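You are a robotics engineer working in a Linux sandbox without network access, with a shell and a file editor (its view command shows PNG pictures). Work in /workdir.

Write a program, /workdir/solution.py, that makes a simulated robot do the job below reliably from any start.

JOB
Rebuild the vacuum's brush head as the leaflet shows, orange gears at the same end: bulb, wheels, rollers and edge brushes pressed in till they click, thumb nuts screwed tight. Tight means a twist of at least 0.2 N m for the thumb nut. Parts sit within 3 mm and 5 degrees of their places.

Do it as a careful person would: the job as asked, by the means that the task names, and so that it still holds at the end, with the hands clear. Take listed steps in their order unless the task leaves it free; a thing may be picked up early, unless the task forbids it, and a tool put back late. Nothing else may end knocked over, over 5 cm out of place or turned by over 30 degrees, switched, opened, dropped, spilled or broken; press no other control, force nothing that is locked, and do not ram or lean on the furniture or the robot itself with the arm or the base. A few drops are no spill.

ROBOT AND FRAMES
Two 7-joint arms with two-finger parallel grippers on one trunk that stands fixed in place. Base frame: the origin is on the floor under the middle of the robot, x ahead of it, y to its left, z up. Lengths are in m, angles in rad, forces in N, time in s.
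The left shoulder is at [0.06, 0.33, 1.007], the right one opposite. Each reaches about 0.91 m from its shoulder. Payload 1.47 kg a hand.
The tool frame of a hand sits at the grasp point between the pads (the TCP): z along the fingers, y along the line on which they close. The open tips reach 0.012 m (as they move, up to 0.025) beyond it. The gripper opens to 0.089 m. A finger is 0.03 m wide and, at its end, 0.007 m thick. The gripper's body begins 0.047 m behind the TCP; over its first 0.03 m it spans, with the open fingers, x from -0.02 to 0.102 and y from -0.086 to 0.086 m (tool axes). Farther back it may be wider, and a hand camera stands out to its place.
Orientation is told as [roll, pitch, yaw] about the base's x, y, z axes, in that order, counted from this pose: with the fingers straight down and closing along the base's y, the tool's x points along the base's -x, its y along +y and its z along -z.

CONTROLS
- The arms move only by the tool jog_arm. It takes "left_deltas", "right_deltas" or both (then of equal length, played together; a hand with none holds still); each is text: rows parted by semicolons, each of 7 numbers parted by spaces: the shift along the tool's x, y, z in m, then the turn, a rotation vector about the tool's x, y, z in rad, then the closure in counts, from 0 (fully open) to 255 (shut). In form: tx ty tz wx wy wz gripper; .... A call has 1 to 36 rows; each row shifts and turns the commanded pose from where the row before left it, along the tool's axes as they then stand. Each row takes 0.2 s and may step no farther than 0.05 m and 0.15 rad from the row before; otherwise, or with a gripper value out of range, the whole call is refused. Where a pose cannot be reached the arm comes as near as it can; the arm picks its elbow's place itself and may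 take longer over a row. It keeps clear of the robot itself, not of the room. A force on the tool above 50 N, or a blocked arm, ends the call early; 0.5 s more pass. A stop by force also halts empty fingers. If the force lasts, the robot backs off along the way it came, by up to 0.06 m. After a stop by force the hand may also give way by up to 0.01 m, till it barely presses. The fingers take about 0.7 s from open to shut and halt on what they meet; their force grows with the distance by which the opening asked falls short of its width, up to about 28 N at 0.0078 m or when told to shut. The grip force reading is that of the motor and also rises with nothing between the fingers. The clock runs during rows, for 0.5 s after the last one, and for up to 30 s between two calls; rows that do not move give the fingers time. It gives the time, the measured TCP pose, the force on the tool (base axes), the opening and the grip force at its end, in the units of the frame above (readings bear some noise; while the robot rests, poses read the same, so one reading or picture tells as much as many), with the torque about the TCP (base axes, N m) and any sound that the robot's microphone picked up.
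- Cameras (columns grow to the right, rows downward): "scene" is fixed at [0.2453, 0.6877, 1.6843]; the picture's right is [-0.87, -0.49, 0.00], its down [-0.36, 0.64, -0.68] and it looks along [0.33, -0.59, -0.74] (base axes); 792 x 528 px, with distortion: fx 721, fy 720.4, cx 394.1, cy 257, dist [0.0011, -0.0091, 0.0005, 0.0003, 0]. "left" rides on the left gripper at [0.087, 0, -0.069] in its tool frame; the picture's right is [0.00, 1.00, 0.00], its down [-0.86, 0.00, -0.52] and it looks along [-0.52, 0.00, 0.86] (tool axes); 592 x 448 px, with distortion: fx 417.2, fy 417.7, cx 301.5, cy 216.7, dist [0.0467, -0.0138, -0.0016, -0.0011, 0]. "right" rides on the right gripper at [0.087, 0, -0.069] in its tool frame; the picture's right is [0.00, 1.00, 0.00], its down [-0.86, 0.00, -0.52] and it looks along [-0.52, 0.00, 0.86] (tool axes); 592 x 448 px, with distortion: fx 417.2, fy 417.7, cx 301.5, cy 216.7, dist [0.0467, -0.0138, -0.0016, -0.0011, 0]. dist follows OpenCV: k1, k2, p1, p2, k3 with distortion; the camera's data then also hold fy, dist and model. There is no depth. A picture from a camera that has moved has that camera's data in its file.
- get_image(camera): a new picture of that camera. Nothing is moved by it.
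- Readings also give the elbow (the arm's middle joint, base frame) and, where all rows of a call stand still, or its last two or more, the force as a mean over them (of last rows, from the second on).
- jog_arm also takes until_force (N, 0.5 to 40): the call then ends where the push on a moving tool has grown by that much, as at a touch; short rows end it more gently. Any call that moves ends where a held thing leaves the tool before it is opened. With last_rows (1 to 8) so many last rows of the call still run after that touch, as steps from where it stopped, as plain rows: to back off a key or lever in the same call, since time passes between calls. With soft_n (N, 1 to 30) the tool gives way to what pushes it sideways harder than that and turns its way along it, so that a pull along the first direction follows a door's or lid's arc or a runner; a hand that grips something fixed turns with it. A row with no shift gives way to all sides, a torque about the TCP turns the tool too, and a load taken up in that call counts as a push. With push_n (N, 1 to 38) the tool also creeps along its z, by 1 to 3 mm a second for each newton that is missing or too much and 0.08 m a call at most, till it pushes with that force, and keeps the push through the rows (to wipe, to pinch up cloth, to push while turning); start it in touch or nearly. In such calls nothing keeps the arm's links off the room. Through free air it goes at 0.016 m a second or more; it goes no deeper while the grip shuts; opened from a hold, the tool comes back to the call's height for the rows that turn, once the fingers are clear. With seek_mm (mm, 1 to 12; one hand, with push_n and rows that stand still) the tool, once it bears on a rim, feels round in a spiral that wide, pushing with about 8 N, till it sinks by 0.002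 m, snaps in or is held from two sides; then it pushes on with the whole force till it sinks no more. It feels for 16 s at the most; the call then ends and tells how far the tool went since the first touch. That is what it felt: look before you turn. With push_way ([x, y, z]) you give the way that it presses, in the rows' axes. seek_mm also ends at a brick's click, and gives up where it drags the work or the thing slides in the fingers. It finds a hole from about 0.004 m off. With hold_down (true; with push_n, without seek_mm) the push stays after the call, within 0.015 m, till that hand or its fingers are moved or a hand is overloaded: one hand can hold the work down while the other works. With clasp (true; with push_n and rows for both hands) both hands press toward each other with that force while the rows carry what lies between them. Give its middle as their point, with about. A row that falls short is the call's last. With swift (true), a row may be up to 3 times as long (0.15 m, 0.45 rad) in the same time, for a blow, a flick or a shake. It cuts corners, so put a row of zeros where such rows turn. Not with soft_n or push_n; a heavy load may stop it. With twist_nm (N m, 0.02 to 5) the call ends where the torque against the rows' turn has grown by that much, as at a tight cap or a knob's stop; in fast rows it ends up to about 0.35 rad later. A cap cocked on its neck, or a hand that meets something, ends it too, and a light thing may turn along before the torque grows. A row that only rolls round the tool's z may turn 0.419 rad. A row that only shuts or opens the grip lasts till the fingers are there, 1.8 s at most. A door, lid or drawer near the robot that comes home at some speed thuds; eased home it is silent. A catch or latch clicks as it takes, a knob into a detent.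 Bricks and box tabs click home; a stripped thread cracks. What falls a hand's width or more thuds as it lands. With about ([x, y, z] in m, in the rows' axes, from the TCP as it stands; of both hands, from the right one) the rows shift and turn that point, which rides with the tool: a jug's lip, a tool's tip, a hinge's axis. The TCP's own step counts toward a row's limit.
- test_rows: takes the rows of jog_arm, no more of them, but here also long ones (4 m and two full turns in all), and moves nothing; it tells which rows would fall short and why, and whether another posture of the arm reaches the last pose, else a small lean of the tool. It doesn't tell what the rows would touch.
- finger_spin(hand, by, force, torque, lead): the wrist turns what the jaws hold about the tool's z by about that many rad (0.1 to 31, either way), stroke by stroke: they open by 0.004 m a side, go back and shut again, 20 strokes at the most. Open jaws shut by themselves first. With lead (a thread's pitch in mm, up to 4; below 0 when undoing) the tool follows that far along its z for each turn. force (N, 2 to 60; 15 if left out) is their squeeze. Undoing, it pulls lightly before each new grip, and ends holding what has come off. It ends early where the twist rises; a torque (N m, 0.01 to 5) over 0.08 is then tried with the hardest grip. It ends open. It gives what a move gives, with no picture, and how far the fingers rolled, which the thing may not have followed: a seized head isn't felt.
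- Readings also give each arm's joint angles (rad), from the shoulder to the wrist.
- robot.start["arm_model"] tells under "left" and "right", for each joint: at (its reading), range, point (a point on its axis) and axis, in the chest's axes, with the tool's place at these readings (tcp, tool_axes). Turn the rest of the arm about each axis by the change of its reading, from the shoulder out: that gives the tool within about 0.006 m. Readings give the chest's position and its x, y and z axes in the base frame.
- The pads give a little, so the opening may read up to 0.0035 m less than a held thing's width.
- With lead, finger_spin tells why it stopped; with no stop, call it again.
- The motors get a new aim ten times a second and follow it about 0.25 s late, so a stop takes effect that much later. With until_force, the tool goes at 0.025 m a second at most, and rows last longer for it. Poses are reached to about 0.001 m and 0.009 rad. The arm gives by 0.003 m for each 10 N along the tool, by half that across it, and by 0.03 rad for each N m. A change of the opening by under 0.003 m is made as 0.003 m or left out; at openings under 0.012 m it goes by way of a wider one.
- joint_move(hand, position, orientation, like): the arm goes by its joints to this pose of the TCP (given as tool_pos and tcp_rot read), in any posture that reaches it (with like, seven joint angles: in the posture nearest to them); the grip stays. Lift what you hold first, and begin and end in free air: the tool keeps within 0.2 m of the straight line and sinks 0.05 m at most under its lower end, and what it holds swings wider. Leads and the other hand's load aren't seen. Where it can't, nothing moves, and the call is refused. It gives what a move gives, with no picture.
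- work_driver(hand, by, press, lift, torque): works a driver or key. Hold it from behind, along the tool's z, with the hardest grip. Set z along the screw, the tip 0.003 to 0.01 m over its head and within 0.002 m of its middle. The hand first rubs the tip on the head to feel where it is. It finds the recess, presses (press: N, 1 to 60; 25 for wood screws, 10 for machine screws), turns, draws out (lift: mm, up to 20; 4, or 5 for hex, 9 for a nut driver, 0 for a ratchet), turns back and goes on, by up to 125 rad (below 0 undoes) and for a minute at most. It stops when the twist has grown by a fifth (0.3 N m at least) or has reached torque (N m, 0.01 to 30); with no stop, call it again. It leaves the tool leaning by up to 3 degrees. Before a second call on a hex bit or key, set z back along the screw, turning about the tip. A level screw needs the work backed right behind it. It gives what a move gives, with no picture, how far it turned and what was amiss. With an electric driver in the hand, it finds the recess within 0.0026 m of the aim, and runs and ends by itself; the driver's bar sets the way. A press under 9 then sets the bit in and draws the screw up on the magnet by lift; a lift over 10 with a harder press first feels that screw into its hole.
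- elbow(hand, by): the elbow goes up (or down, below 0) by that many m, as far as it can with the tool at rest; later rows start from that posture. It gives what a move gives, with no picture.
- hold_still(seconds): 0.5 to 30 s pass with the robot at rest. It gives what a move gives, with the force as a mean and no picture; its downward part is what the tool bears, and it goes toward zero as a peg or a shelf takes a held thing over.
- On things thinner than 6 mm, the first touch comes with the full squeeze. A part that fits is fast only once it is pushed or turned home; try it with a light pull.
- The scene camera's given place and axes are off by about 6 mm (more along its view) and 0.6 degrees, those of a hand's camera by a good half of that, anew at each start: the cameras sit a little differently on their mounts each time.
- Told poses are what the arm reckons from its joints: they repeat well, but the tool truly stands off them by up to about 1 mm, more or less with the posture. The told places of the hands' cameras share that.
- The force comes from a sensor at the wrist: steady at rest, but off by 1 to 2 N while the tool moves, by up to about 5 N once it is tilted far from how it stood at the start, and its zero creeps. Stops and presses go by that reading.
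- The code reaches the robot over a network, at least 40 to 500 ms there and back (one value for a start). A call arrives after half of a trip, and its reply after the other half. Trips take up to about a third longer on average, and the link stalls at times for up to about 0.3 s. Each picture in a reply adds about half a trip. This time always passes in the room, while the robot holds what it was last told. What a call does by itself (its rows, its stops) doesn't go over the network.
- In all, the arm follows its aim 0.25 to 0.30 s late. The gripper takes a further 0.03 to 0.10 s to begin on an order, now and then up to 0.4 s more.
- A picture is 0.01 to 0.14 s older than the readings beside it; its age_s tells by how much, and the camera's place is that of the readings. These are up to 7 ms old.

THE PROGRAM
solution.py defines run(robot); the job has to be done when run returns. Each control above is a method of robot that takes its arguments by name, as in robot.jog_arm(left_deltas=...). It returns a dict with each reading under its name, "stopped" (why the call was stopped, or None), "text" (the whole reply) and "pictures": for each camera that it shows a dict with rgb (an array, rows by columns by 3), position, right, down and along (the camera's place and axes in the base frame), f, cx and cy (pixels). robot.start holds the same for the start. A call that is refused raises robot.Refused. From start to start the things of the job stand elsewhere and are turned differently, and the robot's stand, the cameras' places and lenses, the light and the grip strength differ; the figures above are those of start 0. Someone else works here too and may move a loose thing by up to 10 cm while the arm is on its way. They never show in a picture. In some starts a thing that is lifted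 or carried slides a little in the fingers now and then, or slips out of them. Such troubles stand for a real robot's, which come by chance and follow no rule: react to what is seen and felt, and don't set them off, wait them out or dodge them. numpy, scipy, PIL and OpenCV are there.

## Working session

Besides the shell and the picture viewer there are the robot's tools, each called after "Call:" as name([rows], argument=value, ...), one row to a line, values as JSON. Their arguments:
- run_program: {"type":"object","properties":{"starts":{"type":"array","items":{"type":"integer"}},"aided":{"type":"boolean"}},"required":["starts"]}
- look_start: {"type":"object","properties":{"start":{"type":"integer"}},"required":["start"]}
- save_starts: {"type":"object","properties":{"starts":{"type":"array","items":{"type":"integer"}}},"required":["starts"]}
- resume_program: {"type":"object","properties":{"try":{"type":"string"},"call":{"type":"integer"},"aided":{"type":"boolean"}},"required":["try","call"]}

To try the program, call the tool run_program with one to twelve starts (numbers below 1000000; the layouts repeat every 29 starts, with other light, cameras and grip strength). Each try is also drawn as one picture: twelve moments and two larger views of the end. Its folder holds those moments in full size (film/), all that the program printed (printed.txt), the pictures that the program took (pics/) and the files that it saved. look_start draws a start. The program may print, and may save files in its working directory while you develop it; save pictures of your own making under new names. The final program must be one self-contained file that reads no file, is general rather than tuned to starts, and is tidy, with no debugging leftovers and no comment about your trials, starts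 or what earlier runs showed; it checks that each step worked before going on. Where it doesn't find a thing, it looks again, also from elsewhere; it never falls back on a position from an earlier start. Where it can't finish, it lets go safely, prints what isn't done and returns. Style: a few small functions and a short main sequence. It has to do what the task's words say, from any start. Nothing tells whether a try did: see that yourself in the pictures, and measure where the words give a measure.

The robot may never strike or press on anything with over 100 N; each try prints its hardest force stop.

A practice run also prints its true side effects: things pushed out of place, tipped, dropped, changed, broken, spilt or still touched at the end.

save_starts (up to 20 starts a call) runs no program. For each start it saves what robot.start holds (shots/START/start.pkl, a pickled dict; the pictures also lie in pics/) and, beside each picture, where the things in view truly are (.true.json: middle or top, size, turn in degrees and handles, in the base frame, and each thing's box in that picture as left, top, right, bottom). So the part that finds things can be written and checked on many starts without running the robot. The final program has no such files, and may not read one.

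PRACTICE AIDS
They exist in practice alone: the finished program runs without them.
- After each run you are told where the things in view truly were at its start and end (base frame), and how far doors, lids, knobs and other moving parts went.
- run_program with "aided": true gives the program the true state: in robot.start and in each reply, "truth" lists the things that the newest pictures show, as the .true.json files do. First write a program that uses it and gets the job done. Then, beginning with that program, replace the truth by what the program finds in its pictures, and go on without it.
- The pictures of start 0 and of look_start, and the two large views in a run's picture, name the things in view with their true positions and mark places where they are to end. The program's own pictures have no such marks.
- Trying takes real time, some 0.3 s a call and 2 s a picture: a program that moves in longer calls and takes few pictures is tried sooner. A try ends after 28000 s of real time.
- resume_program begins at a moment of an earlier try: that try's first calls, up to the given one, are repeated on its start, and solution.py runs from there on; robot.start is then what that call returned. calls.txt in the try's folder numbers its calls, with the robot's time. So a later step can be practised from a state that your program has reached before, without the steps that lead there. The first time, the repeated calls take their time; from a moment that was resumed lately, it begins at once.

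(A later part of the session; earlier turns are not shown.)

Call:
run_program(starts=[201,202,203,204], aided=true)

```text
start 201: the program ran to its end; ended at 790 s after 226 calls; force stops 0; side effects: none; picture: runs/021_start201/film.png
truly, at the start (base frame, m): brush head shell middle [0.723, -0.099, 0.78], turned -84.0 degrees; brush roll middle [0.727, 0.314, 0.778], turned 7.0 degrees; brush motor middle [0.872, 0.198, 0.772], turned -83.0 degrees; idler gear middle [0.671, 0.244, 0.773], turned -83.0 degrees; circuit board middle [0.758, 0.159, 0.773], turned -83.0 degrees; headlamp lens middle [0.806, 0.191, 0.774], turned -83.0 degrees; sole plate middle [0.798, -0.43, 0.771], turned -90.0 degrees; squeegee strip middle [0.668, -0.43, 0.764], turned -90.0 degrees; bearing block middle [0.689, 0.185, 0.774], turned -83.0 degrees; bearing block middle [0.696, 0.131, 0.774], turned -83.0 degrees; headlamp bulb middle [0.736, 0.247, 0.77], turned -83.0 degrees; rear wheel middle [0.615, 0.211, 0.779], turned -83.0 degrees; front roller middle [0.66, -0.325, 0.766], turned -90.0 degrees; edge brush middle [0.596, -0.35, 0.76], turned -118.0 degrees; thumb nut middle [0.637, -0.398, 0.76], turned 24.0 degrees; rear wheel middle [0.625, 0.137, 0.779], turned -83.0 degrees
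truly, at the end (base frame, m): brush head shell middle [0.627, 0.061, 0.78], turned -90.0 degrees; brush roll middle [0.636, 0.445, 0.778], turned -1.0 degrees; idler gear middle [0.626, -0.042, 0.778], turned 90.0 degrees; circuit board middle [0.658, 0.107, 0.779], turned -90.0 degrees; sole plate middle [0.734, -0.428, 0.771], turned -89.0 degrees; squeegee strip middle [0.604, -0.43, 0.764], turned -89.0 degrees; bearing block middle [0.578, 0.323, 0.774], turned -91.0 degrees; bearing block middle [0.577, 0.268, 0.774], turned -91.0 degrees; headlamp bulb middle [0.633, 0.377, 0.77], turned -91.0 degrees; rear wheel middle [0.509, 0.358, 0.779], turned -91.0 degrees; front roller middle [0.595, -0.325, 0.766], turned -89.0 degrees; edge brush middle [0.531, -0.35, 0.76], turned -119.0 degrees; thumb nut middle [0.572, -0.398, 0.76], turned 25.0 degrees; rear wheel middle [0.508, 0.283, 0.779], turned -91.0 degrees; front roller middle [0.597, -0.535, 0.766], turned -89.0 degrees; edge brush middle [0.535, -0.516, 0.76], turned 21.0 degrees
Mishap: the circuit board slipped out of the fingers.
Mishap: no hand can grip the circuit board where it lies.
Mishap: the fingers did not get hold of the circuit board.
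Mishap: no hand can grip the circuit board where it lies.
Mishap: the idler gear slipped out of the fingers.
Not done: make the bulb fast in its seat, make the bearing block fast in its seat, make the bearing block fast in its seat, make the motor fast in its seat, make the lens fast in its seat, make the brush roll fast in its seat, make the rear wheel fast in its seat, make the rear wheel fast in its seat, make the sole plate fast in its seat, make the thumb nut fast in its seat, make the thumb nut fast in its seat, make the front roller fast in its seat, make the front roller fast in its seat, make the squeegee fast in its seat, make the edge brush fast in its seat, make the edge brush fast in its seat.

start 202: the program ran to its end; ended at 859 s after 329 calls; force stops 0; side effects: none; picture: runs/021_start202/film.png
truly, at the start (base frame, m): brush head shell middle [0.714, 0.075, 0.78], turned 179.0 degrees; brush roll middle [0.734, 0.459, 0.778], turned 2.0 degrees; brush motor middle [0.866, 0.329, 0.772], turned -88.0 degrees; idler gear middle [0.671, 0.394, 0.773], turned -88.0 degrees; circuit board middle [0.748, 0.302, 0.773], turned -88.0 degrees; headlamp lens middle [0.799, 0.328, 0.774], turned -88.0 degrees; sole plate middle [0.798, -0.28, 0.771], turned -90.0 degrees; squeegee strip middle [0.668, -0.28, 0.764], turned -90.0 degrees; bearing block middle [0.682, 0.335, 0.774], turned -88.0 degrees; bearing block middle [0.684, 0.28, 0.774], turned -88.0 degrees; headlamp bulb middle [0.736, 0.391, 0.77], turned -88.0 degrees; rear wheel middle [0.612, 0.368, 0.779], turned -88.0 degrees; front roller middle [0.66, -0.175, 0.766], turned -90.0 degrees; edge brush middle [0.61, -0.185, 0.763], turned 0.0 degrees; thumb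 nut middle [0.592, -0.247, 0.76], turned -58.0 degrees; rear wheel middle [0.614, 0.293, 0.779], turned -88.0 degrees
truly, at the end (base frame, m): brush head shell middle [0.644, 0.06, 0.78], turned -90.0 degrees; circuit board middle [0.639, 0.33, 0.773], turned -91.0 degrees; headlamp lens middle [0.691, 0.354, 0.774], turned -91.0 degrees; sole plate middle [0.73, -0.418, 0.771], turned -89.0 degrees; squeegee strip middle [0.599, -0.419, 0.764], turned -90.0 degrees; bearing block middle [0.575, 0.366, 0.774], turned -91.0 degrees; bearing block middle [0.611, -0.06, 0.774], turned -90.0 degrees; headlamp bulb middle [0.583, 0.394, 0.761], turned -130.0 degrees; rear wheel middle [0.505, 0.402, 0.779], turned -91.0 degrees; front roller middle [0.59, -0.315, 0.766], turned -90.0 degrees; edge brush middle [0.54, -0.325, 0.763], turned 0.0 degrees; rear wheel middle [0.505, 0.327, 0.779], turned -91.0 degrees; brush head sole tray middle [0.671, -0.419, 0.759], turned -90.0 degrees
Mishap: the bulb slipped out of the fingers.
Mishap: no hand can grip the bulb where it lies.
Mishap: the other hand did not get hold of the bulb.
Mishap: the right arm was stopped on its way: None.
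Mishap: the right arm was stopped on its way: None.
Mishap: the right arm was stopped on its way: None.
Mishap: the right arm was stopped on its way: None.
Mishap: the right arm was stopped on its way: None.
Mishap: the right arm was stopped on its way: None.
DEV FAIL bulb Trouble('the bulb could not be fitted')
Mishap: the bearing block slipped out of the fingers.
Mishap: the bearing block is not where it was.
Not done: make the circuit board fast in its seat, make the bulb fast in its seat, make the idler gear fast in its seat, make the bearing block fast in its seat, make the motor fast in its seat, make the lens fast in its seat, make the brush roll fast in its seat, make the rear wheel fast in its seat, make the rear wheel fast in its seat, make the sole plate fast in its seat, make the thumb nut fast in its seat, make the thumb nut fast in its seat, make the front roller fast in its seat, make the front roller fast in its seat, make the squeegee fast in its seat, make the edge brush fast in its seat, make the edge brush fast in its seat.

start 203: the program ran to its end; ended at 532 s after 153 calls; force stops 0; side effects: none; picture: runs/021_start203/film.png
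truly, at the start (base frame, m): brush head shell middle [0.698, -0.045, 0.78], turned -89.0 degrees; brush roll middle [0.7, 0.337, 0.778], turned 2.0 degrees; brush motor middle [0.833, 0.208, 0.772], turned -88.0 degrees; idler gear middle [0.638, 0.273, 0.773], turned -88.0 degrees; circuit board middle [0.716, 0.18, 0.773], turned -88.0 degrees; headlamp lens middle [0.767, 0.207, 0.774], turned -88.0 degrees; sole plate middle [0.748, -0.38, 0.771], turned -90.0 degrees; squeegee strip middle [0.618, -0.38, 0.764], turned -90.0 degrees; bearing block middle [0.649, 0.213, 0.774], turned -88.0 degrees; bearing block middle [0.651, 0.158, 0.774], turned -88.0 degrees; headlamp bulb middle [0.702, 0.27, 0.77], turned -88.0 degrees; rear wheel middle [0.579, 0.246, 0.779], turned -88.0 degrees; front roller middle [0.61, -0.275, 0.766], turned -90.0 degrees; edge brush middle [0.544, -0.304, 0.76], turned 98.0 degrees; thumb nut middle [0.574, -0.354, 0.76], turned -24.0 degrees; rear wheel middle [0.581, 0.171, 0.779], turned -88.0 degrees
truly, at the end (base frame, m): brush head shell middle [0.576, -0.054, 0.78], turned -109.0 degrees; brush roll middle [0.63, 0.448, 0.778], turned 0.0 degrees; brush motor middle [0.757, 0.313, 0.772], turned -90.0 degrees; idler gear middle [0.565, 0.386, 0.773], turned -91.0 degrees; circuit board middle [0.639, 0.29, 0.773], turned -90.0 degrees; headlamp lens middle [0.691, 0.315, 0.774], turned -90.0 degrees; sole plate middle [0.576, -0.054, 0.803], turned -109.0 degrees; squeegee strip middle [0.578, -0.055, 0.809], turned -109.0 degrees; bearing block middle [0.574, 0.326, 0.774], turned -90.0 degrees; bearing block middle [0.574, 0.271, 0.774], turned -90.0 degrees; headlamp bulb middle [0.629, 0.38, 0.77], turned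 -90.0 degrees; rear wheel middle [0.505, 0.361, 0.779], turned -90.0 degrees; front roller middle [0.602, -0.277, 0.766], turned -90.0 degrees; edge brush middle [0.536, -0.306, 0.76], turned 90.0 degrees; thumb nut middle [0.629, -0.125, 0.805], turned 86.0 degrees; rear wheel middle [0.504, 0.286, 0.779], turned -90.0 degrees
Mishap: the squeegee slipped out of the fingers.
Not done: make the circuit board fast in its seat, make the bulb fast in its seat, make the idler gear fast in its seat, make the bearing block fast in its seat, make the bearing block fast in its seat, make the motor fast in its seat, make the lens fast in its seat, make the brush roll fast in its seat, make the rear wheel fast in its seat, make the rear wheel fast in its seat, make the thumb nut fast in its seat, make the front roller fast in its seat, make the front roller fast in its seat, make the edge brush fast in its seat, make the edge brush fast in its seat.

start 204: the program ran to its end; ended at 666 s after 258 calls; force stops 0; side effects: none; picture: runs/021_start204/film.png
truly, at the start (base frame, m): brush head shell middle [0.674, 0.095, 0.78], turned -90.0 degrees; brush roll middle [0.705, 0.498, 0.778], turned -4.0 degrees; brush motor middle [0.823, 0.355, 0.772], turned -94.0 degrees; idler gear middle [0.636, 0.441, 0.773], turned -94.0 degrees; circuit board middle [0.703, 0.341, 0.773], turned -94.0 degrees; headlamp lens middle [0.757, 0.362, 0.774], turned -94.0 degrees; sole plate middle [0.754, -0.224, 0.771], turned -87.0 degrees; squeegee strip middle [0.624, -0.232, 0.764], turned -87.0 degrees; bearing block middle [0.641, 0.381, 0.774], turned -94.0 degrees; bearing block middle [0.636, 0.326, 0.774], turned -94.0 degrees; headlamp bulb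 middle [0.7, 0.431, 0.77], turned -94.0 degrees; rear wheel middle [0.574, 0.421, 0.779], turned -94.0 degrees; front roller middle [0.61, -0.127, 0.766], turned -87.0 degrees; edge brush middle [0.561, -0.14, 0.763], turned 3.0 degrees; thumb nut middle [0.545, -0.203, 0.76], turned 50.0 degrees; rear wheel middle [0.568, 0.346, 0.779], turned -94.0 degrees
truly, at the end (base frame, m): brush head shell middle [0.574, 0.062, 0.78], turned -90.0 degrees; brush roll middle [0.632, 0.499, 0.778], turned -1.0 degrees; idler gear middle [0.567, 0.437, 0.773], turned -90.0 degrees; circuit board middle [0.64, 0.341, 0.773], turned -91.0 degrees; headlamp lens middle [0.485, 0.061, 0.774], turned -90.0 degrees; sole plate middle [0.733, -0.418, 0.771], turned -89.0 degrees; squeegee strip middle [0.603, -0.42, 0.764], turned -89.0 degrees; bearing block middle [0.576, 0.377, 0.774], turned -90.0 degrees; bearing block middle [0.575, 0.322, 0.774], turned -90.0 degrees; headlamp bulb middle [0.631, 0.431, 0.77], turned -91.0 degrees; rear wheel middle [0.507, 0.412, 0.779], turned -90.0 degrees; front roller middle [0.594, -0.315, 0.766], turned -89.0 degrees; thumb nut middle [0.526, -0.388, 0.76], turned 47.0 degrees; rear wheel middle [0.641, -0.053, 0.793], turned 89.0 degrees; brush head sole tray middle [0.675, -0.419, 0.759], turned -89.0 degrees; brush head leaflet middle [1.025, 0.164, 0.883], turned -80.0 degrees
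Mishap: the lens slipped out of the fingers.
Mishap: the rear wheel slipped out of the fingers.
Mishap: no hand can grip the rear wheel where it lies.
Not done: make the circuit board fast in its seat, make the bulb fast in its seat, make the idler gear fast in its seat, make the bearing block fast in its seat, make the bearing block fast in its seat, make the motor fast in its seat, make the brush roll fast in its seat, make the rear wheel fast in its seat, make the sole plate fast in its seat, make the thumb nut fast in its seat, make the thumb nut fast in its seat, make the front roller fast in its seat, make the front roller fast in its seat, make the squeegee fast in its seat, make the edge brush fast in its seat, make the edge brush fast in its seat.
```

```bash
cd /workdir; cat dev/s.sh; sed -n '/DROP/,$p' runs/021_start201/trace.txt | grep -v "^  #" | cut -c1-220 | head -90
```

```text
s () 
{ 
    awk -v a=$2 -v b=$3 '/^  #/{n=substr($1,2)+0} n>=a&&n<=b' runs/$1/trace.txt | sed 's/; the commanded pose is now the measured one//; s/ real [0-9]*//' | cut -c1-${4:-190}
}
DROP circuit board [644.9, 228.4, 874.7, -0.0, -0.0, -91.3]
--- state 74 dropped
Mishap: the circuit board slipped out of the fingers.
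    rummage circuit board 3 views span 0.120 -> 0.07 [620.8, 181.8, 808.4, -86.7, -17.4, 142.3]
    rummage circuit board 3 views span 0.120 -> 0.60 [666.4, 380.2, 756.9, 81.2, 52.3, 51.9]
    rummage circuit board 3 views span 0.012 -> 0.63 [665.6, 380.2, 756.6, 79.2, 52.7, 52.5]
    hunt circuit board on drive tray [-19.5, 34.4, 7.0, 21.8, 116.8, 115.4] true [0.4, -0.2, 0.4] yaw -112.0 tilt 90
    slide drive tray [630.7, 361.6, -0.5, 0.0, -0.0, -91.6]
    slide sole tray [677.9, -427.3, 0.7, 0.1, -0.0, -88.3]
    slide shell [627.9, 59.4, -1.5, 0.1, -0.0, -90.6]
    next_move === NO PLAN
Mishap: no hand can grip the circuit board where it lies.
    rummage circuit board 3 views span 0.120 -> 0.54 [651.4, 355.4, 756.6, -57.6, 85.0, -86.0]
    rummage circuit board 3 views span 0.012 -> 0.59 [652.1, 354.8, 757.1, -84.1, -56.4, 50.3]
    hunt circuit board on drive tray [6.2, 21.6, 7.5, -22.6, -123.1, 109.7] true [-1.1, -0.8, -0.1] yaw -112.0 tilt 90
    slide drive tray [630.7, 361.6, -0.5, 0.0, -0.0, -91.6]
    slide sole tray [677.9, -427.3, 0.7, 0.1, -0.0, -88.3]
    slide shell [627.9, 59.4, -1.5, 0.1, -0.0, -90.6]
    next_move === circuit board left (2, 37.4, -1.5, (-29, 0, 0)) grasp [-29.0, -22.4, 0.0, 90.0, 0.0, 0.0] open [0.053 0.053] SPARE [613.5, 0.0, 200.0, -0.0, -0.0, -135.0]
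    match drive tray span 0.012 -> 0.43 [629.8, 362.0, -1.3, 0.0, 0.0, -91.5]
    confirm circuit board True 0.49 seat 246.5
    locate circuit board local [6.4, 21.8, 7.5, -22.9, -122.9, 109.6] true [-0.4, -1.0, 0.8] yaw -112.0 tilt 90
Mishap: the fingers did not get hold of the circuit board.
    rummage circuit board 3 views span 0.120 -> 0.62 [658.3, 353.2, 755.7, 78.7, 53.9, 53.5]
    rummage circuit board 3 views span 0.012 -> 0.58 [658.8, 352.8, 756.0, -60.6, 87.8, -81.8]
    hunt circuit board on drive tray [8.4, 29.2, 7.3, -93.0, 15.8, -14.8] true [-0.8, -0.8, 1.0] yaw -111.0 tilt 90
    slide drive tray [629.8, 362.0, -1.3, 0.0, 0.0, -91.5]
    slide sole tray [677.9, -427.3, 0.7, 0.1, -0.0, -88.3]
    slide shell [627.9, 59.4, -1.5, 0.1, -0.0, -90.6]
    next_move === NO PLAN
Mishap: no hand can grip the circuit board where it lies.
    rummage circuit board 3 views span 0.120 -> 0.61 [662.6, 375.2, 755.7, 77.6, 55.2, 55.2]
    rummage circuit board 3 views span 0.012 -> 0.60 [662.3, 375.1, 755.8, -60.5, 84.1, -82.2]
    hunt circuit board on drive tray [-14.0, 32.2, 7.1, -90.8, 13.5, -13.8] true [0.7, -1.1, 1.2] yaw -109.0 tilt 90
    slide drive tray [629.8, 362.0, -1.3, 0.0, 0.0, -91.5]
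    slide sole tray [677.9, -427.3, 0.7, 0.1, -0.0, -88.3]
    slide shell [627.9, 59.4, -1.5, 0.1, -0.0, -90.6]
    next_move === circuit board left (0, 60, -1.5, (0, 0, -8)) grasp [-0.0, -19.1, -4.6, 61.9, -61.9, 73.7] open [0.068 0.076] SPARE [613.5, 0.0, 200.0, 0.0, 0.0, -90.0]
    match drive tray span 0.012 -> 0.44 [634.8, 360.4, -1.2, -0.1, -0.1, -91.0]
    confirm circuit board True 0.63 seat 266.4
    locate circuit board local [-15.1, 27.8, 7.1, -90.6, 13.7, -13.9] true [0.2, -1.0, 1.1] yaw -109.0 tilt 90
    held circuit board true [-2.3, -1.1, -0.7] yaw -90.0 tilt 1
    slide drive tray [634.8, 360.4, -1.2, -0.1, -0.1, -91.0]
    slide sole tray [677.9, -427.3, 0.7, 0.1, -0.0, -88.3]
    slide shell [627.9, 59.4, -1.5, 0.1, -0.0, -90.6]
    held circuit board true [-0.1, -3.0, 2.2] yaw -90.0 tilt 1
    check_hold circuit board slid [-3.3, -0.0, 8.0]
    match shell span 0.012 -> 0.75 [629.5, 60.0, 1.6, 0.2, -0.0, -89.3]
    held circuit board true [-0.2, -3.1, 10.8] yaw -89.0 tilt 1
    check_hold circuit board slid [-3.3, -0.0, 8.0]
    lower circuit board HIGH -0.1
    match shell span 0.012 -> 0.71 [629.7, 59.6, 0.9, 0.1, -0.2, -89.3]
    confirm circuit board False 0.08 seat 0.0
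    match shell span 0.012 -> 0.68 [629.8, 59.5, 1.2, 0.3, -0.0, -89.4]
    confirm circuit board True 0.36 seat 2.1
    inspect circuit board true [-0.2, -3.7, 4.5] yaw -90.0 tilt 13
--- state 183 idler gear
    slide drive tray [634.8, 360.4, -1.2, -0.1, -0.1, -91.0]
    slide sole tray [677.9, -427.3, 0.7, 0.1, -0.0, -88.3]
    slide shell [629.8, 59.5, 1.2, 0.3, -0.0, -89.4]
    next_move === idler gear left (1, 30, -3, (0, 0, 0)) grasp [0.0, 0.0, 21.3, 0.0, 0.0, 180.0] open [0.046 0.046] 
    match drive tray span 0.012 -> 0.53 [633.4, 359.5, -0.8, 0.3, -0.2, -90.8]
    confirm idler gear True 0.48 seat 429.6
    locate idler gear local [-22.2, -64.8, 23.0, 0.0, 0.0, -0.3] true [0.2, -0.6, 1.1] yaw -91.0 tilt 11
DROP idler gear [615.5, 46.3, 874.2, 0.1, -0.2, 52.2]
--- state 194 dropped
Mishap: the idler gear slipped out of the fingers.
    rummage idler gear 3 views span 0.120 -> 0.54 [615.5, 45.6, 770.6, 11.0, 5.7, 44.2]
    rummage idler gear 3 views span 0.012 -> 0.54 [615.4, 45.5, 770.6, -6.9, 14.3, -134.7]
    hunt idler gear on shell [13.7, -14.5, 19.4, -4.9, -8.4, 134.0] true [-0.4, -0.5, -1.6] yaw 45.0 tilt 8
    slide drive tray [633.4, 359.5, -0.8, 0.3, -0.2, -90.8]
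    slide sole tray [677.9, -427.3, 0.7, 0.1, -0.0, -88.3]
    slide shell [629.8, 59.5, 1.2, 0.3, -0.0, -89.4]
    next_move === idler gear left (1, 30, -3, (0, 0, 0)) grasp [0.0, 0.0, 21.3, 0.0, 0.0, 180.0] open [0.046 0.046] 
    match shell span 0.012 -> 0.62 [628.5, 60.3, -1.1, 0.2, 0.0, -90.2]
    confirm idler gear True 0.37 seat 88.9
    locate idler gear local [14.3, -12.8, 19.4, -4.9, -8.5, 134.5] true [-0.7, -1.0, 0.8] yaw 45.0 tilt 8
    held idler gear true [-1.3, -1.1, -0.1] yaw 90.0 tilt 2
    check_hold idler gear slid [0.0, -0.0, 1.4]
    match shell span 0.012 -> 0.69 [628.6, 61.1, -1.1, -0.1, 0.1, -90.6]
    held idler gear true [-1.0, -1.0, 0.6] yaw 89.0 tilt 2
    check_hold idler gear slid [0.0, 0.0, 1.4]
    lower idler gear HIGH 1.1
    match shell span 0.012 -> 0.64 [628.2, 61.5, -1.5, 0.1, 0.0, -90.6]
    confirm idler gear True 0.56 seat 0.8
    inspect idler gear true [0.0, -1.4, 2.2] yaw 90.0 tilt 11
Not done: make the bulb fast in its seat, make the bearing block fast in its seat, make the bearing block fast in its seat, make the motor fast in its seat, make the lens fast in its seat, make the brush roll fast in its
```

```bash
cd /workdir; source dev/s.sh; for r in 201 202 203 204; do grep real runs/021_start$r/trace.txt | tail -1; done; n=$(grep -n "joint L" runs/021_start201/trace.txt | cut -c1-60); echo "$n"; s 021_start201 150 182 210 | grep -v "slide "
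```

```text
  #223 pic left  real 2352
  #327 pic left  real 2162
  #151 pic left  real 1502
  #249 pic left  real 1624
1:  #1 t4 joint L  [419.7, 419.8, 229.5] [0.0, -0.1, 180.0] 
288:  #171 t671 joint L  [420.1, 420.3, 230.1] [0.2, 0.2, 17
  #150 pic left 
  #151 t597 jog_a L  [663.9, 373.0, 115.0] [0.3, 0.1, -101.2] F [0.4, -0.2, 0.4] T [0.04, 0.02, 0.02] w88.9 f0   
  #152 pic left 
    rummage circuit board 3 views span 0.012 -> 0.60 [662.3, 375.1, 755.8, -60.5, 84.1, -82.2]
    hunt circuit board on drive tray [-14.0, 32.2, 7.1, -90.8, 13.5, -13.8] true [0.7, -1.1, 1.2] yaw -109.0 tilt 90
    next_move === circuit board left (0, 60, -1.5, (0, 0, -8)) grasp [-0.0, -19.1, -4.6, 61.9, -61.9, 73.7] open [0.068 0.076] SPARE [613.5, 0.0, 200.0, 0.0, 0.0, -90.0]
  #153 t631 jog_a L  [665.9, 373.3, 96.5] [-0.6, 11.7, -19.0] F [0.2, -0.4, 0.1] T [0.06, -0.02, 0.0] w59.5 f0   
  #154 t632 jog_a L  [668.0, 373.2, 99.6] [-0.1, 11.6, -18.9] F [-0.1, 0.1, 0.1] T [-0.02, -0.05, 0.01] w59.5 f0   
  #155 pic left 
    match drive tray span 0.012 -> 0.44 [634.8, 360.4, -1.2, -0.1, -0.1, -91.0]
    confirm circuit board True 0.63 seat 266.4
    locate circuit board local [-15.1, 27.8, 7.1, -90.6, 13.7, -13.9] true [0.2, -1.0, 1.1] yaw -109.0 tilt 90
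  #156 t636 jog_a L  [666.1, 374.8, 59.8] [-0.4, 11.3, -18.5] F [-0.2, -0.3, 0.0] T [0.05, -0.05, 0.0] w67.6 f0   
  #157 t638 jog_a L {'until_force': 5} [659.0, 376.4, 26.1] [-0.3, 11.3, -18.5] F [0.1, -0.6, 1.6] T [0.08, -0.09, 0.0] w67.6 f0   
  #158 t640 jog_a L  [659.8, 377.2, 28.3] [-0.1, 11.3, -18.3] F [-1.0, 0.5, 5.5] T [0.17, -0.12, 0.05] w60.1 f27   
  #159 t641 jog_a L  [658.5, 376.3, 50.1] [-0.3, 11.5, -18.4] F [-0.1, 0.0, -0.5] T [0.0, -0.03, 0.01] w60.1 f27   
  #160 t643 jog_a L  [657.9, 376.1, 194.3] [-0.5, 11.6, -18.4] F [-0.1, -0.3, -0.6] T [0.05, -0.03, 0.0] w60.1 f28   
  #161 t651 jog_a L  [616.3, 125.7, 196.0] [-47.5, 17.2, 106.3] F [-0.2, -0.3, -0.2] T [0.05, -0.09, 0.06] w60.1 f28   
  #162 t656 jog_a L  [594.0, 0.1, 195.5] [0.1, -80.3, -0.1] F [0.1, -0.4, -0.2] T [0.05, -0.11, 0.13] w60.1 f28   
  #163 t659 jog_a R  [617.1, -24.1, 291.0] [0.3, 20.0, -89.9] F [0.6, 0.1, -0.8] T [0.01, 0.07, 0.03] w60.3 f0   
  #164 pic left 
    held circuit board true [-2.3, -1.1, -0.7] yaw -90.0 tilt 1
  #165 pic right 
  #166 t661 jog_a R  [613.1, -17.2, 249.6] [0.6, 20.1, -90.0] F [0.6, 0.1, -0.6] T [-0.01, 0.07, 0.02] w22.4 f0   
  #167 t663 jog_a R {'until_force': 5} [613.4, -5.4, 215.6] [0.6, 20.1, -90.0] F [0.7, 0.2, -0.8] T [-0.01, 0.08, 0.04] w22.4 f0   
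  #168 t665 jog_a R  [613.6, -4.7, 215.9] [0.6, 20.1, -90.0] F [-0.1, 0.1, -0.5] T [0.0, 0.07, 0.01] w6.0 f28   
  #169 t666 jog_a L  [594.3, 0.2, 195.4] [-0.3, -80.2, 0.3] F [0.3, -0.5, 0.0] T [0.04, -0.11, 0.13] w75.9 f0   
  #170 t668 jog_a L  [535.2, 0.1, 205.9] [-0.3, -80.2, 0.2] F [0.2, -0.9, -0.1] T [0.06, -0.11, 0.2] w75.9 f0   
  #171 t671 joint L  [420.1, 420.3, 230.1] [0.2, 0.2, 179.9] F [0.0, -0.6, -0.5] T [0.09, -0.05, 0.01] w75.9 f0   
  #172 t673 jog_a R  [659.0, 102.5, 116.1] [0.2, 20.1, -90.5] F [1.0, 0.0, -0.9] T [0.03, 0.13, 0.05] w6.0 f27   
  #173 pic right 
    held circuit board true [-0.1, -3.0, 2.2] yaw -90.0 tilt 1
    check_hold circuit board slid [-3.3, -0.0, 8.0]
    match shell span 0.012 -> 0.75 [629.5, 60.0, 1.6, 0.2, -0.0, -89.3]
  #174 t677 jog_a R {'until_force': 6} [659.2, 103.6, 70.6] [0.2, 20.2, -89.5] F [0.5, 0.0, -0.5] T [0.0, 0.06, 0.02] w6.0 f28   
  #175 pic right 
    held circuit board true [-0.2, -3.1, 10.8] yaw -89.0 tilt 1
    check_hold circuit board slid [-3.3, -0.0, 8.0]
  #176 t678 jog_a R {'until_force': 6} [659.3, 103.8, 66.7] [0.3, 20.2, -89.6] F [0.8, 0.2, -0.4] T [-0.03, 0.09, 0.04] w6.0 f27   
  #177 t681 jog_a R {'until_force': 4} [659.0, 103.3, 52.2] [0.2, 20.1, -89.6] F [0.3, 0.0, -0.3] T [-0.03, 0.05, 0.02] w6.0 f28  row 10 (right hand): FORCE; the commanded pose now lies on the row's l 
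    lower circuit board HIGH -0.1
  #178 t682 jog_a R  [659.0, 103.3, 52.1] [0.2, 20.1, -89.6] F [0.4, 0.2, -0.6] T [-0.01, 0.06, 0.02] w22.1 f0   
  #179 t684 jog_a R  [659.3, 94.3, 76.1] [0.2, 20.1, -89.6] F [0.6, 0.1, -1.0] T [0.02, 0.07, 0.02] w22.1 f0   
  #180 t687 jog_a R  [642.3, 98.3, 148.4] [0.2, 11.5, -143.4] F [0.7, 0.6, -0.7] T [-0.08, 0.07, -0.02] w88.9 f0   
  #181 pic right 
    match shell span 0.012 -> 0.71 [629.7, 59.6, 0.9, 0.1, -0.2, -89.3]
    confirm circuit board False 0.08 seat 0.0
  #182 t692 jog_a R  [652.6, 99.2, 149.8] [-5.7, 1.5, 142.1] F [0.6, -0.1, -0.7] T [0.0, 0.05, 0.0] w88.9 f0   
```

```bash
cd /workdir; sed -n '/DROP/,$p' runs/021_start202/trace.txt | grep -v "slide \|^Trace\|^  File\|^    [a-z_ ]*(\|~~" | sed 's/; the commanded pose is now the measured one//; s/ real [0-9]*//' | cut -c1-250 | awk '/next_move === bulb/{f=1} f' | head -48
```

```text
    next_move === bulb left (1, 14.2, -4.5, (0, 0, 0)) grasp [-20.1, 0.0, -3.5, -137.9, 0.0, 115.7] open [0.022 0.022] SPARE [2.9, -29.0, 12.1, 37.4, 89.3, -34.2]
  #108 t310 jog_a L  [615.4, 345.9, 104.9] [-0.5, 4.8, -109.2] F [0.3, 0.3, -0.2] T [-0.04, 0.04, 0.01] w60.1 f0   
  #109 pic left 
    match drive tray span 0.012 -> 0.44 [630.8, 374.1, -0.7, -0.1, 0.1, -89.4]
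    confirm bulb True 0.50 seat 297.3
    locate bulb local [21.2, -11.1, 12.1, -123.8, 19.1, 112.7] true [-0.9, -1.8, -0.4] yaw 160.0 tilt 91
  #110 t314 jog_a L  [618.8, 348.8, 67.0] [-0.3, 4.4, -106.6] F [0.1, 0.4, -0.2] T [-0.06, 0.01, 0.0] w22.0 f0   
  #111 t316 jog_a L {'until_force': 5} [619.4, 351.0, 31.9] [-0.3, 4.4, -106.6] F [0.1, 0.1, -0.2] T [-0.02, 0.01, 0.0] w22.0 f0   
  #112 t317 jog_a L  [619.3, 351.3, 31.8] [-0.2, 4.7, -106.6] F [0.2, 0.1, -0.2] T [-0.02, 0.03, 0.01] w13.7 f28   
  #113 t319 jog_a L  [618.8, 351.0, 56.7] [-0.3, 4.6, -106.6] F [0.2, 0.2, -0.7] T [-0.02, 0.02, 0.01] w13.7 f28   
  #114 t326 jog_a L  [603.5, 372.1, 107.7] [-0.2, 5.2, 45.1] F [0.3, 0.0, -0.5] T [0.0, 0.04, 0.0] w13.7 f28   
  #115 pic left 
    held bulb true [0.7, 1.2, -0.3] yaw -44.0 tilt 91
    check_hold bulb slid [-0.1, 0.0, 0.0]
    match drive tray span 0.012 -> 0.40 [630.8, 372.8, -0.1, -0.0, -0.0, -89.4]
  #116 t332 jog_a L {'until_force': 6} [602.5, 370.8, 40.2] [-0.1, 5.3, 45.2] F [0.1, 0.1, -0.3] T [-0.02, 0.0, 0.0] w13.7 f28   
  #117 pic left 
    held bulb true [1.7, 0.5, 0.2] yaw -44.0 tilt 90
    check_hold bulb slid [-0.1, -0.0, 0.0]
  #118 t334 jog_a L {'until_force': 6} [602.8, 370.9, 37.1] [-0.2, 5.2, 45.2] F [0.2, 0.2, -0.3] T [-0.03, 0.02, 0.0] w13.7 f28   
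  #119 t335 jog_a L {'until_force': 4} [603.4, 370.9, 31.4] [-0.2, 5.2, 45.2] F [0.1, 0.3, -0.1] T [-0.02, 0.03, 0.0] w13.7 f28  row 5 (left hand): FORCE; the commanded pose now lies on the row's lin 
    lower bulb HIGH -1.1
  #120 t336 jog_a L  [603.3, 370.8, 31.4] [-0.1, 4.8, 45.2] F [0.2, 0.3, -0.1] T [-0.05, 0.02, 0.0] w22.3 f0   
  #121 t338 jog_a L  [604.8, 372.9, 56.8] [-0.1, 4.7, 45.2] F [0.2, 0.1, -0.4] T [-0.01, 0.02, 0.0] w22.3 f0   
  #122 t343 jog_a L  [649.0, 371.9, 239.5] [0.1, 0.0, -176.1] F [0.3, 0.3, -0.6] T [-0.04, 0.04, 0.0] w88.9 f0   
  #123 pic left 
  #124 t346 jog_a L  [621.0, 329.8, 239.4] [-0.2, 0.1, 109.2] F [0.4, 0.3, -0.6] T [-0.04, 0.05, 0.0] w88.9 f0   
  #125 pic left 
  #126 t351 jog_a L  [615.9, 411.1, 239.1] [0.0, 0.0, -101.3] F [0.4, 0.3, -0.5] T [-0.05, 0.04, 0.0] w88.9 f0   
  #127 pic left 
    rummage bulb 3 views span 0.120 -> 0.54 [602.9, 370.1, 761.1, 29.2, -79.9, 44.9]
  #128 t363 jog_a L  [591.7, 369.0, 100.9] [0.0, -0.2, -175.9] F [0.4, 0.3, -0.4] T [-0.04, 0.04, 0.01] w88.9 f0   
  #129 pic left 
  #130 t366 jog_a L  [598.9, 380.3, 101.7] [0.0, -0.2, 109.6] F [0.2, 0.3, -0.4] T [-0.03, 0.02, 0.0] w88.9 f0   
  #131 pic left 
  #132 t372 jog_a L  [600.5, 359.9, 100.9] [0.0, 0.0, -101.2] F [0.4, 0.3, -0.3] T [-0.04, 0.04, 0.0] w88.9 f0   
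  #133 pic left 
    rummage bulb 3 views span 0.012 -> 0.54 [602.8, 370.1, 762.0, -58.1, -103.6, 104.6]
    hunt bulb on drive tray [2.3, -27.9, 11.9, 40.0, 88.1, -32.4] true [1.2, -0.1, -1.0] yaw -44.0 tilt 91
    next_move === bulb left (1, 10, -3, (0, 0, -19)) grasp [-21.6, 0.0, -15.2, 0.0, -80.0, 0.0] open [0.026 0.026] SPARE [627.7, 0.0, 200.0, 0.0, 0.0, 0.0]
  #134 t390 jog_a L  [601.0, 373.2, 108.9] [3.3, 15.0, -134.9] F [0.9, 0.2, -0.1] T [-0.03, 0.09, 0.01] w60.1 f0   
  #135 pic left 
    match drive tray span 0.012 -> 0.52 [632.3, 372.9, -1.0, -0.0, -0.1, -90.0]
    confirm bulb True 0.58 seat 312.8
    locate bulb local [2.4, -27.4, 11.9, 38.4, 88.6, -30.8] true [-0.8, -0.5, 0.2] yaw -44.0 tilt 91
  #136 t394 jog_a L  [605.7, 375.8, 67.8] [3.3, 15.1, -133.1] F [0.4, 0.5, -0.5] T [-0.06, 0.04, -0.01] w25.9 f0   
  #137 t396 jog_a L {'until_force': 5} [613.5, 381.4, 33.2] [3.3, 15.1, -133.1] F [0.5, 0.1, -0.4] T [-0.01, 0.06, 0.01] w25.9 f0   
  #138 t398 jog_a L  [613.1, 380.9, 34.5] [3.5, 15.2, -133.1] F [1.5, -0.9, 1.2] T [-0.05, 0.01, -0.03] w10.1 f28   
```

```bash
cd /workdir; source dev/s.sh; s 021_start202 139 175 330 | grep -v "slide " ; sed -n '/DROP/,$p' runs/021_start202/trace.txt | grep -v "slide \|^  #" | cut -c1-200 | head -12
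```

```text
  #139 t399 jog_a L  [613.2, 380.9, 59.1] [3.4, 15.1, -133.0] F [0.3, 0.4, -0.8] T [-0.04, 0.02, -0.02] w10.1 f28   
  #140 t402 jog_a L  [613.8, 381.2, 195.1] [3.4, 15.0, -133.0] F [0.3, 0.2, -0.6] T [-0.02, 0.04, -0.01] w10.1 f28   
  #141 t406 joint L  [610.9, 14.6, 184.8] [0.8, -79.9, -41.1] F [1.5, 1.1, -2.4] T [-0.2, -0.19, -0.36] w10.1 f28   
  #142 t409 jog_a R  [624.1, -12.1, 299.3] [-0.4, 9.7, -100.4] F [0.1, -0.1, -0.4] T [-0.01, 0.01, 0.0] w59.0 f0   
  #143 pic left 
    held bulb true [0.0, -1.1, -0.1] yaw 15.0 tilt 5
  #144 pic right 
  #145 t412 jog_a R  [627.5, -0.1, 280.6] [-1.5, -1.2, -88.3] F [0.2, 0.1, 0.4] T [-0.03, 0.03, 0.0] w30.2 f0   [('right hand out of reach, approached as far as the arm can', 'row 4 (row 4: the arm is stretched; short by 0.005 m and 0.052 rad)')]
  #146 t413 jog_a R {'until_force': 5} [626.6, -0.6, 275.3] [-1.6, -2.3, -87.2] F [0.1, -0.2, 0.2] T [0.01, 0.01, 0.0] w30.2 f0   [('right hand out of reach, approached as far as the arm can', 'row 1 (row 1: the arm is stretched; short by 0.009 m and 0.052 rad)')]
  #147 t414 jog_a R  [625.2, -0.9, 280.4] [-1.6, -2.2, -87.3] F [0.1, -0.5, 0.0] T [0.05, 0.01, 0.0] w30.2 f0   [('right hand out of reach, approached as far as the arm can', 'row 2 (row 2: the arm is stretched; short by 0.007 m and 0.0 rad)')]
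Mishap: the other hand did not get hold of the bulb.
  #148 t419 jog_a R  [421.1, -421.5, 229.3] [-0.2, -0.1, -179.7] F [-0.2, 0.0, 0.1] T [0.0, -0.03, 0.0] w30.2 f0   
  #149 t420 jog_a L  [611.1, 15.0, 194.8] [0.7, -80.0, -41.0] F [1.3, 1.0, -2.3] T [-0.2, -0.2, -0.34] w10.1 f28   
  #150 t420 joint L  [611.0, 14.3, 184.3] [0.8, -79.9, -41.1] F [1.2, 0.8, -2.3] T [-0.19, -0.19, -0.3] w10.1 f28   
  #151 t424 jog_a R  [604.7, -42.6, 288.4] [-4.8, -11.8, -88.4] F [0.7, 0.0, -0.4] T [-0.03, 0.13, -0.03] w60.5 f0   [('right hand out of reach, approached as far as the arm can', 'row 15 (row 15: the arm is stretched; short by 0.033 m and 0.122 rad)')]
Mishap: the right arm was stopped on its way: None.
  #152 t429 jog_a R  [419.7, -420.7, 230.7] [0.0, 0.1, 180.0] F [0.1, 0.6, -0.1] T [-0.09, 0.01, 0.0] w60.5 f0   
  #153 t430 jog_a L  [611.5, 14.5, 194.8] [0.6, -79.9, -40.9] F [1.2, 0.9, -2.7] T [-0.22, -0.24, -0.32] w10.1 f28   
  #154 t431 joint L  [611.0, 14.4, 183.9] [0.8, -79.9, -40.6] F [1.2, 0.9, -2.4] T [-0.2, -0.21, -0.31] w10.1 f28   
  #155 t435 jog_a R  [604.4, -43.4, 288.3] [-5.0, -11.7, -87.9] F [0.4, -0.2, 0.0] T [0.03, 0.07, -0.02] w60.5 f0   [('right hand out of reach, approached as far as the arm can', 'row 15 (row 15: the arm is stretched; short by 0.006 m and 0.017 rad)')]
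Mishap: the right arm was stopped on its way: None.
  #156 t439 jog_a R  [418.6, -419.9, 231.7] [-0.1, 0.1, 179.7] F [-0.5, -0.2, -0.3] T [0.0, -0.07, 0.0] w60.5 f0   
  #157 t440 jog_a L  [611.4, 14.4, 195.2] [0.7, -80.0, -40.6] F [1.3, 0.9, -1.8] T [-0.16, -0.15, -0.32] w10.1 f28   
  #158 t442 joint L  [611.1, 14.2, 185.1] [0.7, -80.0, -40.6] F [1.0, 1.0, -2.1] T [-0.17, -0.18, -0.3] w10.1 f28   
  #159 t445 jog_a R  [603.0, -42.7, 287.1] [-5.2, -12.0, -88.3] F [0.0, -0.2, -0.3] T [0.02, 0.0, -0.01] w60.5 f0   [('right hand out of reach, approached as far as the arm can', 'row 14 (row 14: the arm is stretched; short by 0.006 m and 0.017 rad)')]
Mishap: the right arm was stopped on its way: None.
  #160 t450 jog_a R  [420.4, -420.5, 231.9] [0.2, 0.3, -179.8] F [0.1, -0.1, 0.0] T [0.0, 0.01, 0.0] w60.5 f0   
  #161 t451 jog_a L  [610.8, 14.0, 195.2] [0.7, -80.0, -40.6] F [1.5, 1.0, -2.3] T [-0.2, -0.19, -0.36] w10.1 f27   
  #162 t452 joint L  [610.5, 14.1, 185.0] [0.6, -79.9, -40.5] F [1.4, 0.9, -2.3] T [-0.2, -0.19, -0.33] w10.1 f28   
  #163 t456 jog_a R  [604.8, -45.1, 290.7] [-4.7, -11.9, -88.8] F [0.2, -0.2, 0.3] T [0.03, 0.03, -0.01] w60.5 f0   [('right hand out of reach, approached as far as the arm can', 'row 13 (row 13: the arm is stretched; short by 0.003 m and 0.017 rad)')]
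Mishap: the right arm was stopped on its way: None.
  #164 t460 jog_a R  [419.3, -420.6, 228.9] [-0.1, 0.1, -180.0] F [-0.4, -0.3, 0.1] T [0.03, -0.05, 0.0] w60.5 f0   
  #165 t461 jog_a L  [610.5, 14.0, 195.2] [0.7, -80.0, -40.6] F [1.4, 1.1, -2.2] T [-0.19, -0.19, -0.36] w10.1 f28   
  #166 t462 joint L  [611.5, 13.7, 185.9] [0.7, -79.9, -40.6] F [1.2, 0.9, -2.1] T [-0.17, -0.17, -0.32] w10.1 f28   
  #167 t466 jog_a R  [603.8, -43.8, 288.9] [-5.0, -12.0, -88.3] F [0.6, -0.7, 0.5] T [0.09, 0.07, -0.02] w60.5 f0   [('right hand out of reach, approached as far as the arm can', 'row 15 (row 15: the arm is stretched; short by 0.006 m and 0.017 rad)')]
Mishap: the right arm was stopped on its way: None.
  #168 t471 jog_a R  [419.4, -420.3, 230.2] [0.0, 0.0, 179.8] F [-0.6, -0.1, 0.0] T [-0.01, -0.09, 0.0] w60.5 f0   
  #169 t472 jog_a L  [611.2, 13.6, 195.6] [0.7, -80.0, -40.6] F [1.4, 0.9, -2.4] T [-0.21, -0.21, -0.34] w10.1 f28   
  #170 t472 joint L  [611.1, 13.7, 185.3] [0.6, -79.9, -40.5] F [1.3, 1.0, -2.3] T [-0.19, -0.19, -0.33] w10.1 f28   
  #171 t476 jog_a R  [602.7, -42.8, 289.2] [-5.0, -12.2, -88.2] F [0.4, -0.5, -0.5] T [0.04, 0.08, -0.02] w60.5 f0   [('right hand out of reach, approached as far as the arm can', 'row 15 (row 15: the arm is stretched; short by 0.006 m and 0.017 rad)')]
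Mishap: the right arm was stopped on its way: None.
  #172 t480 jog_a R  [420.1, -420.0, 228.8] [-0.1, 0.1, -179.8] F [0.2, 0.2, 0.1] T [-0.04, 0.03, -0.01] w60.5 f0   
  #173 t484 jog_a L  [589.7, 385.3, 108.7] [0.2, 0.0, -39.9] F [0.3, 0.1, -0.3] T [-0.02, 0.03, 0.01] w10.1 f28   
  #174 pic left 
    held bulb true [1.7, 2.4, 1.3] yaw 40.0 tilt 76
    check_hold bulb slid [-1.5, -18.1, 7.0]
    match drive tray span 0.012 -> 0.44 [629.6, 375.7, -0.9, 0.1, 0.1, -89.4]
  #175 t491 jog_a L {'until_force': 6} [587.6, 386.4, 52.1] [0.2, 0.0, -39.5] F [-0.5, 0.5, 0.8] T [-0.05, 0.01, 0.0] w10.1 f28  row 2 (left hand): FORCE; the commanded pose now lies on the row's lin 
DROP bulb [614.8, 302.7, 873.8, 0.4, -0.0, -95.0]
--- state 75 dropped
Mishap: the bulb slipped out of the fingers.
    rummage bulb 3 views span 0.120 -> 0.46 [602.6, 340.0, 760.6, -84.5, -57.5, -92.5]
    rummage bulb 3 views span 0.012 -> 0.53 [602.7, 340.3, 760.6, 40.3, 112.4, 122.8]
    hunt bulb on drive tray [32.6, -29.2, 11.4, -22.9, -85.8, -17.7] true [0.3, -0.3, 0.4] yaw -33.0 tilt 91
    next_move === NO PLAN
Mishap: no hand can grip the bulb where it lies.
    rummage bulb 3 views span 0.120 -> 0.58 [618.8, 351.9, 760.6, -84.1, 26.9, -6.6]
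    rummage bulb 3 views span 0.012 -> 0.54 [618.1, 352.1, 761.5, -87.5, -62.3, -79.8]
    hunt bulb on drive tray [20.8, -13.7, 12.1, -122.7, 21.1, 111.7] true [0.9, -1.1, -0.5] yaw 160.0 tilt 91
    next_move === bulb left (1, 14.2, -4.5, (0, 0, 0)) grasp [-20.1, 0.0, -3.5, -137.9, 0.0, 115.7] open [0.022 0.022] SPARE [2.9, -29.0, 12.1, 37.4, 89.3, -34.2]
```

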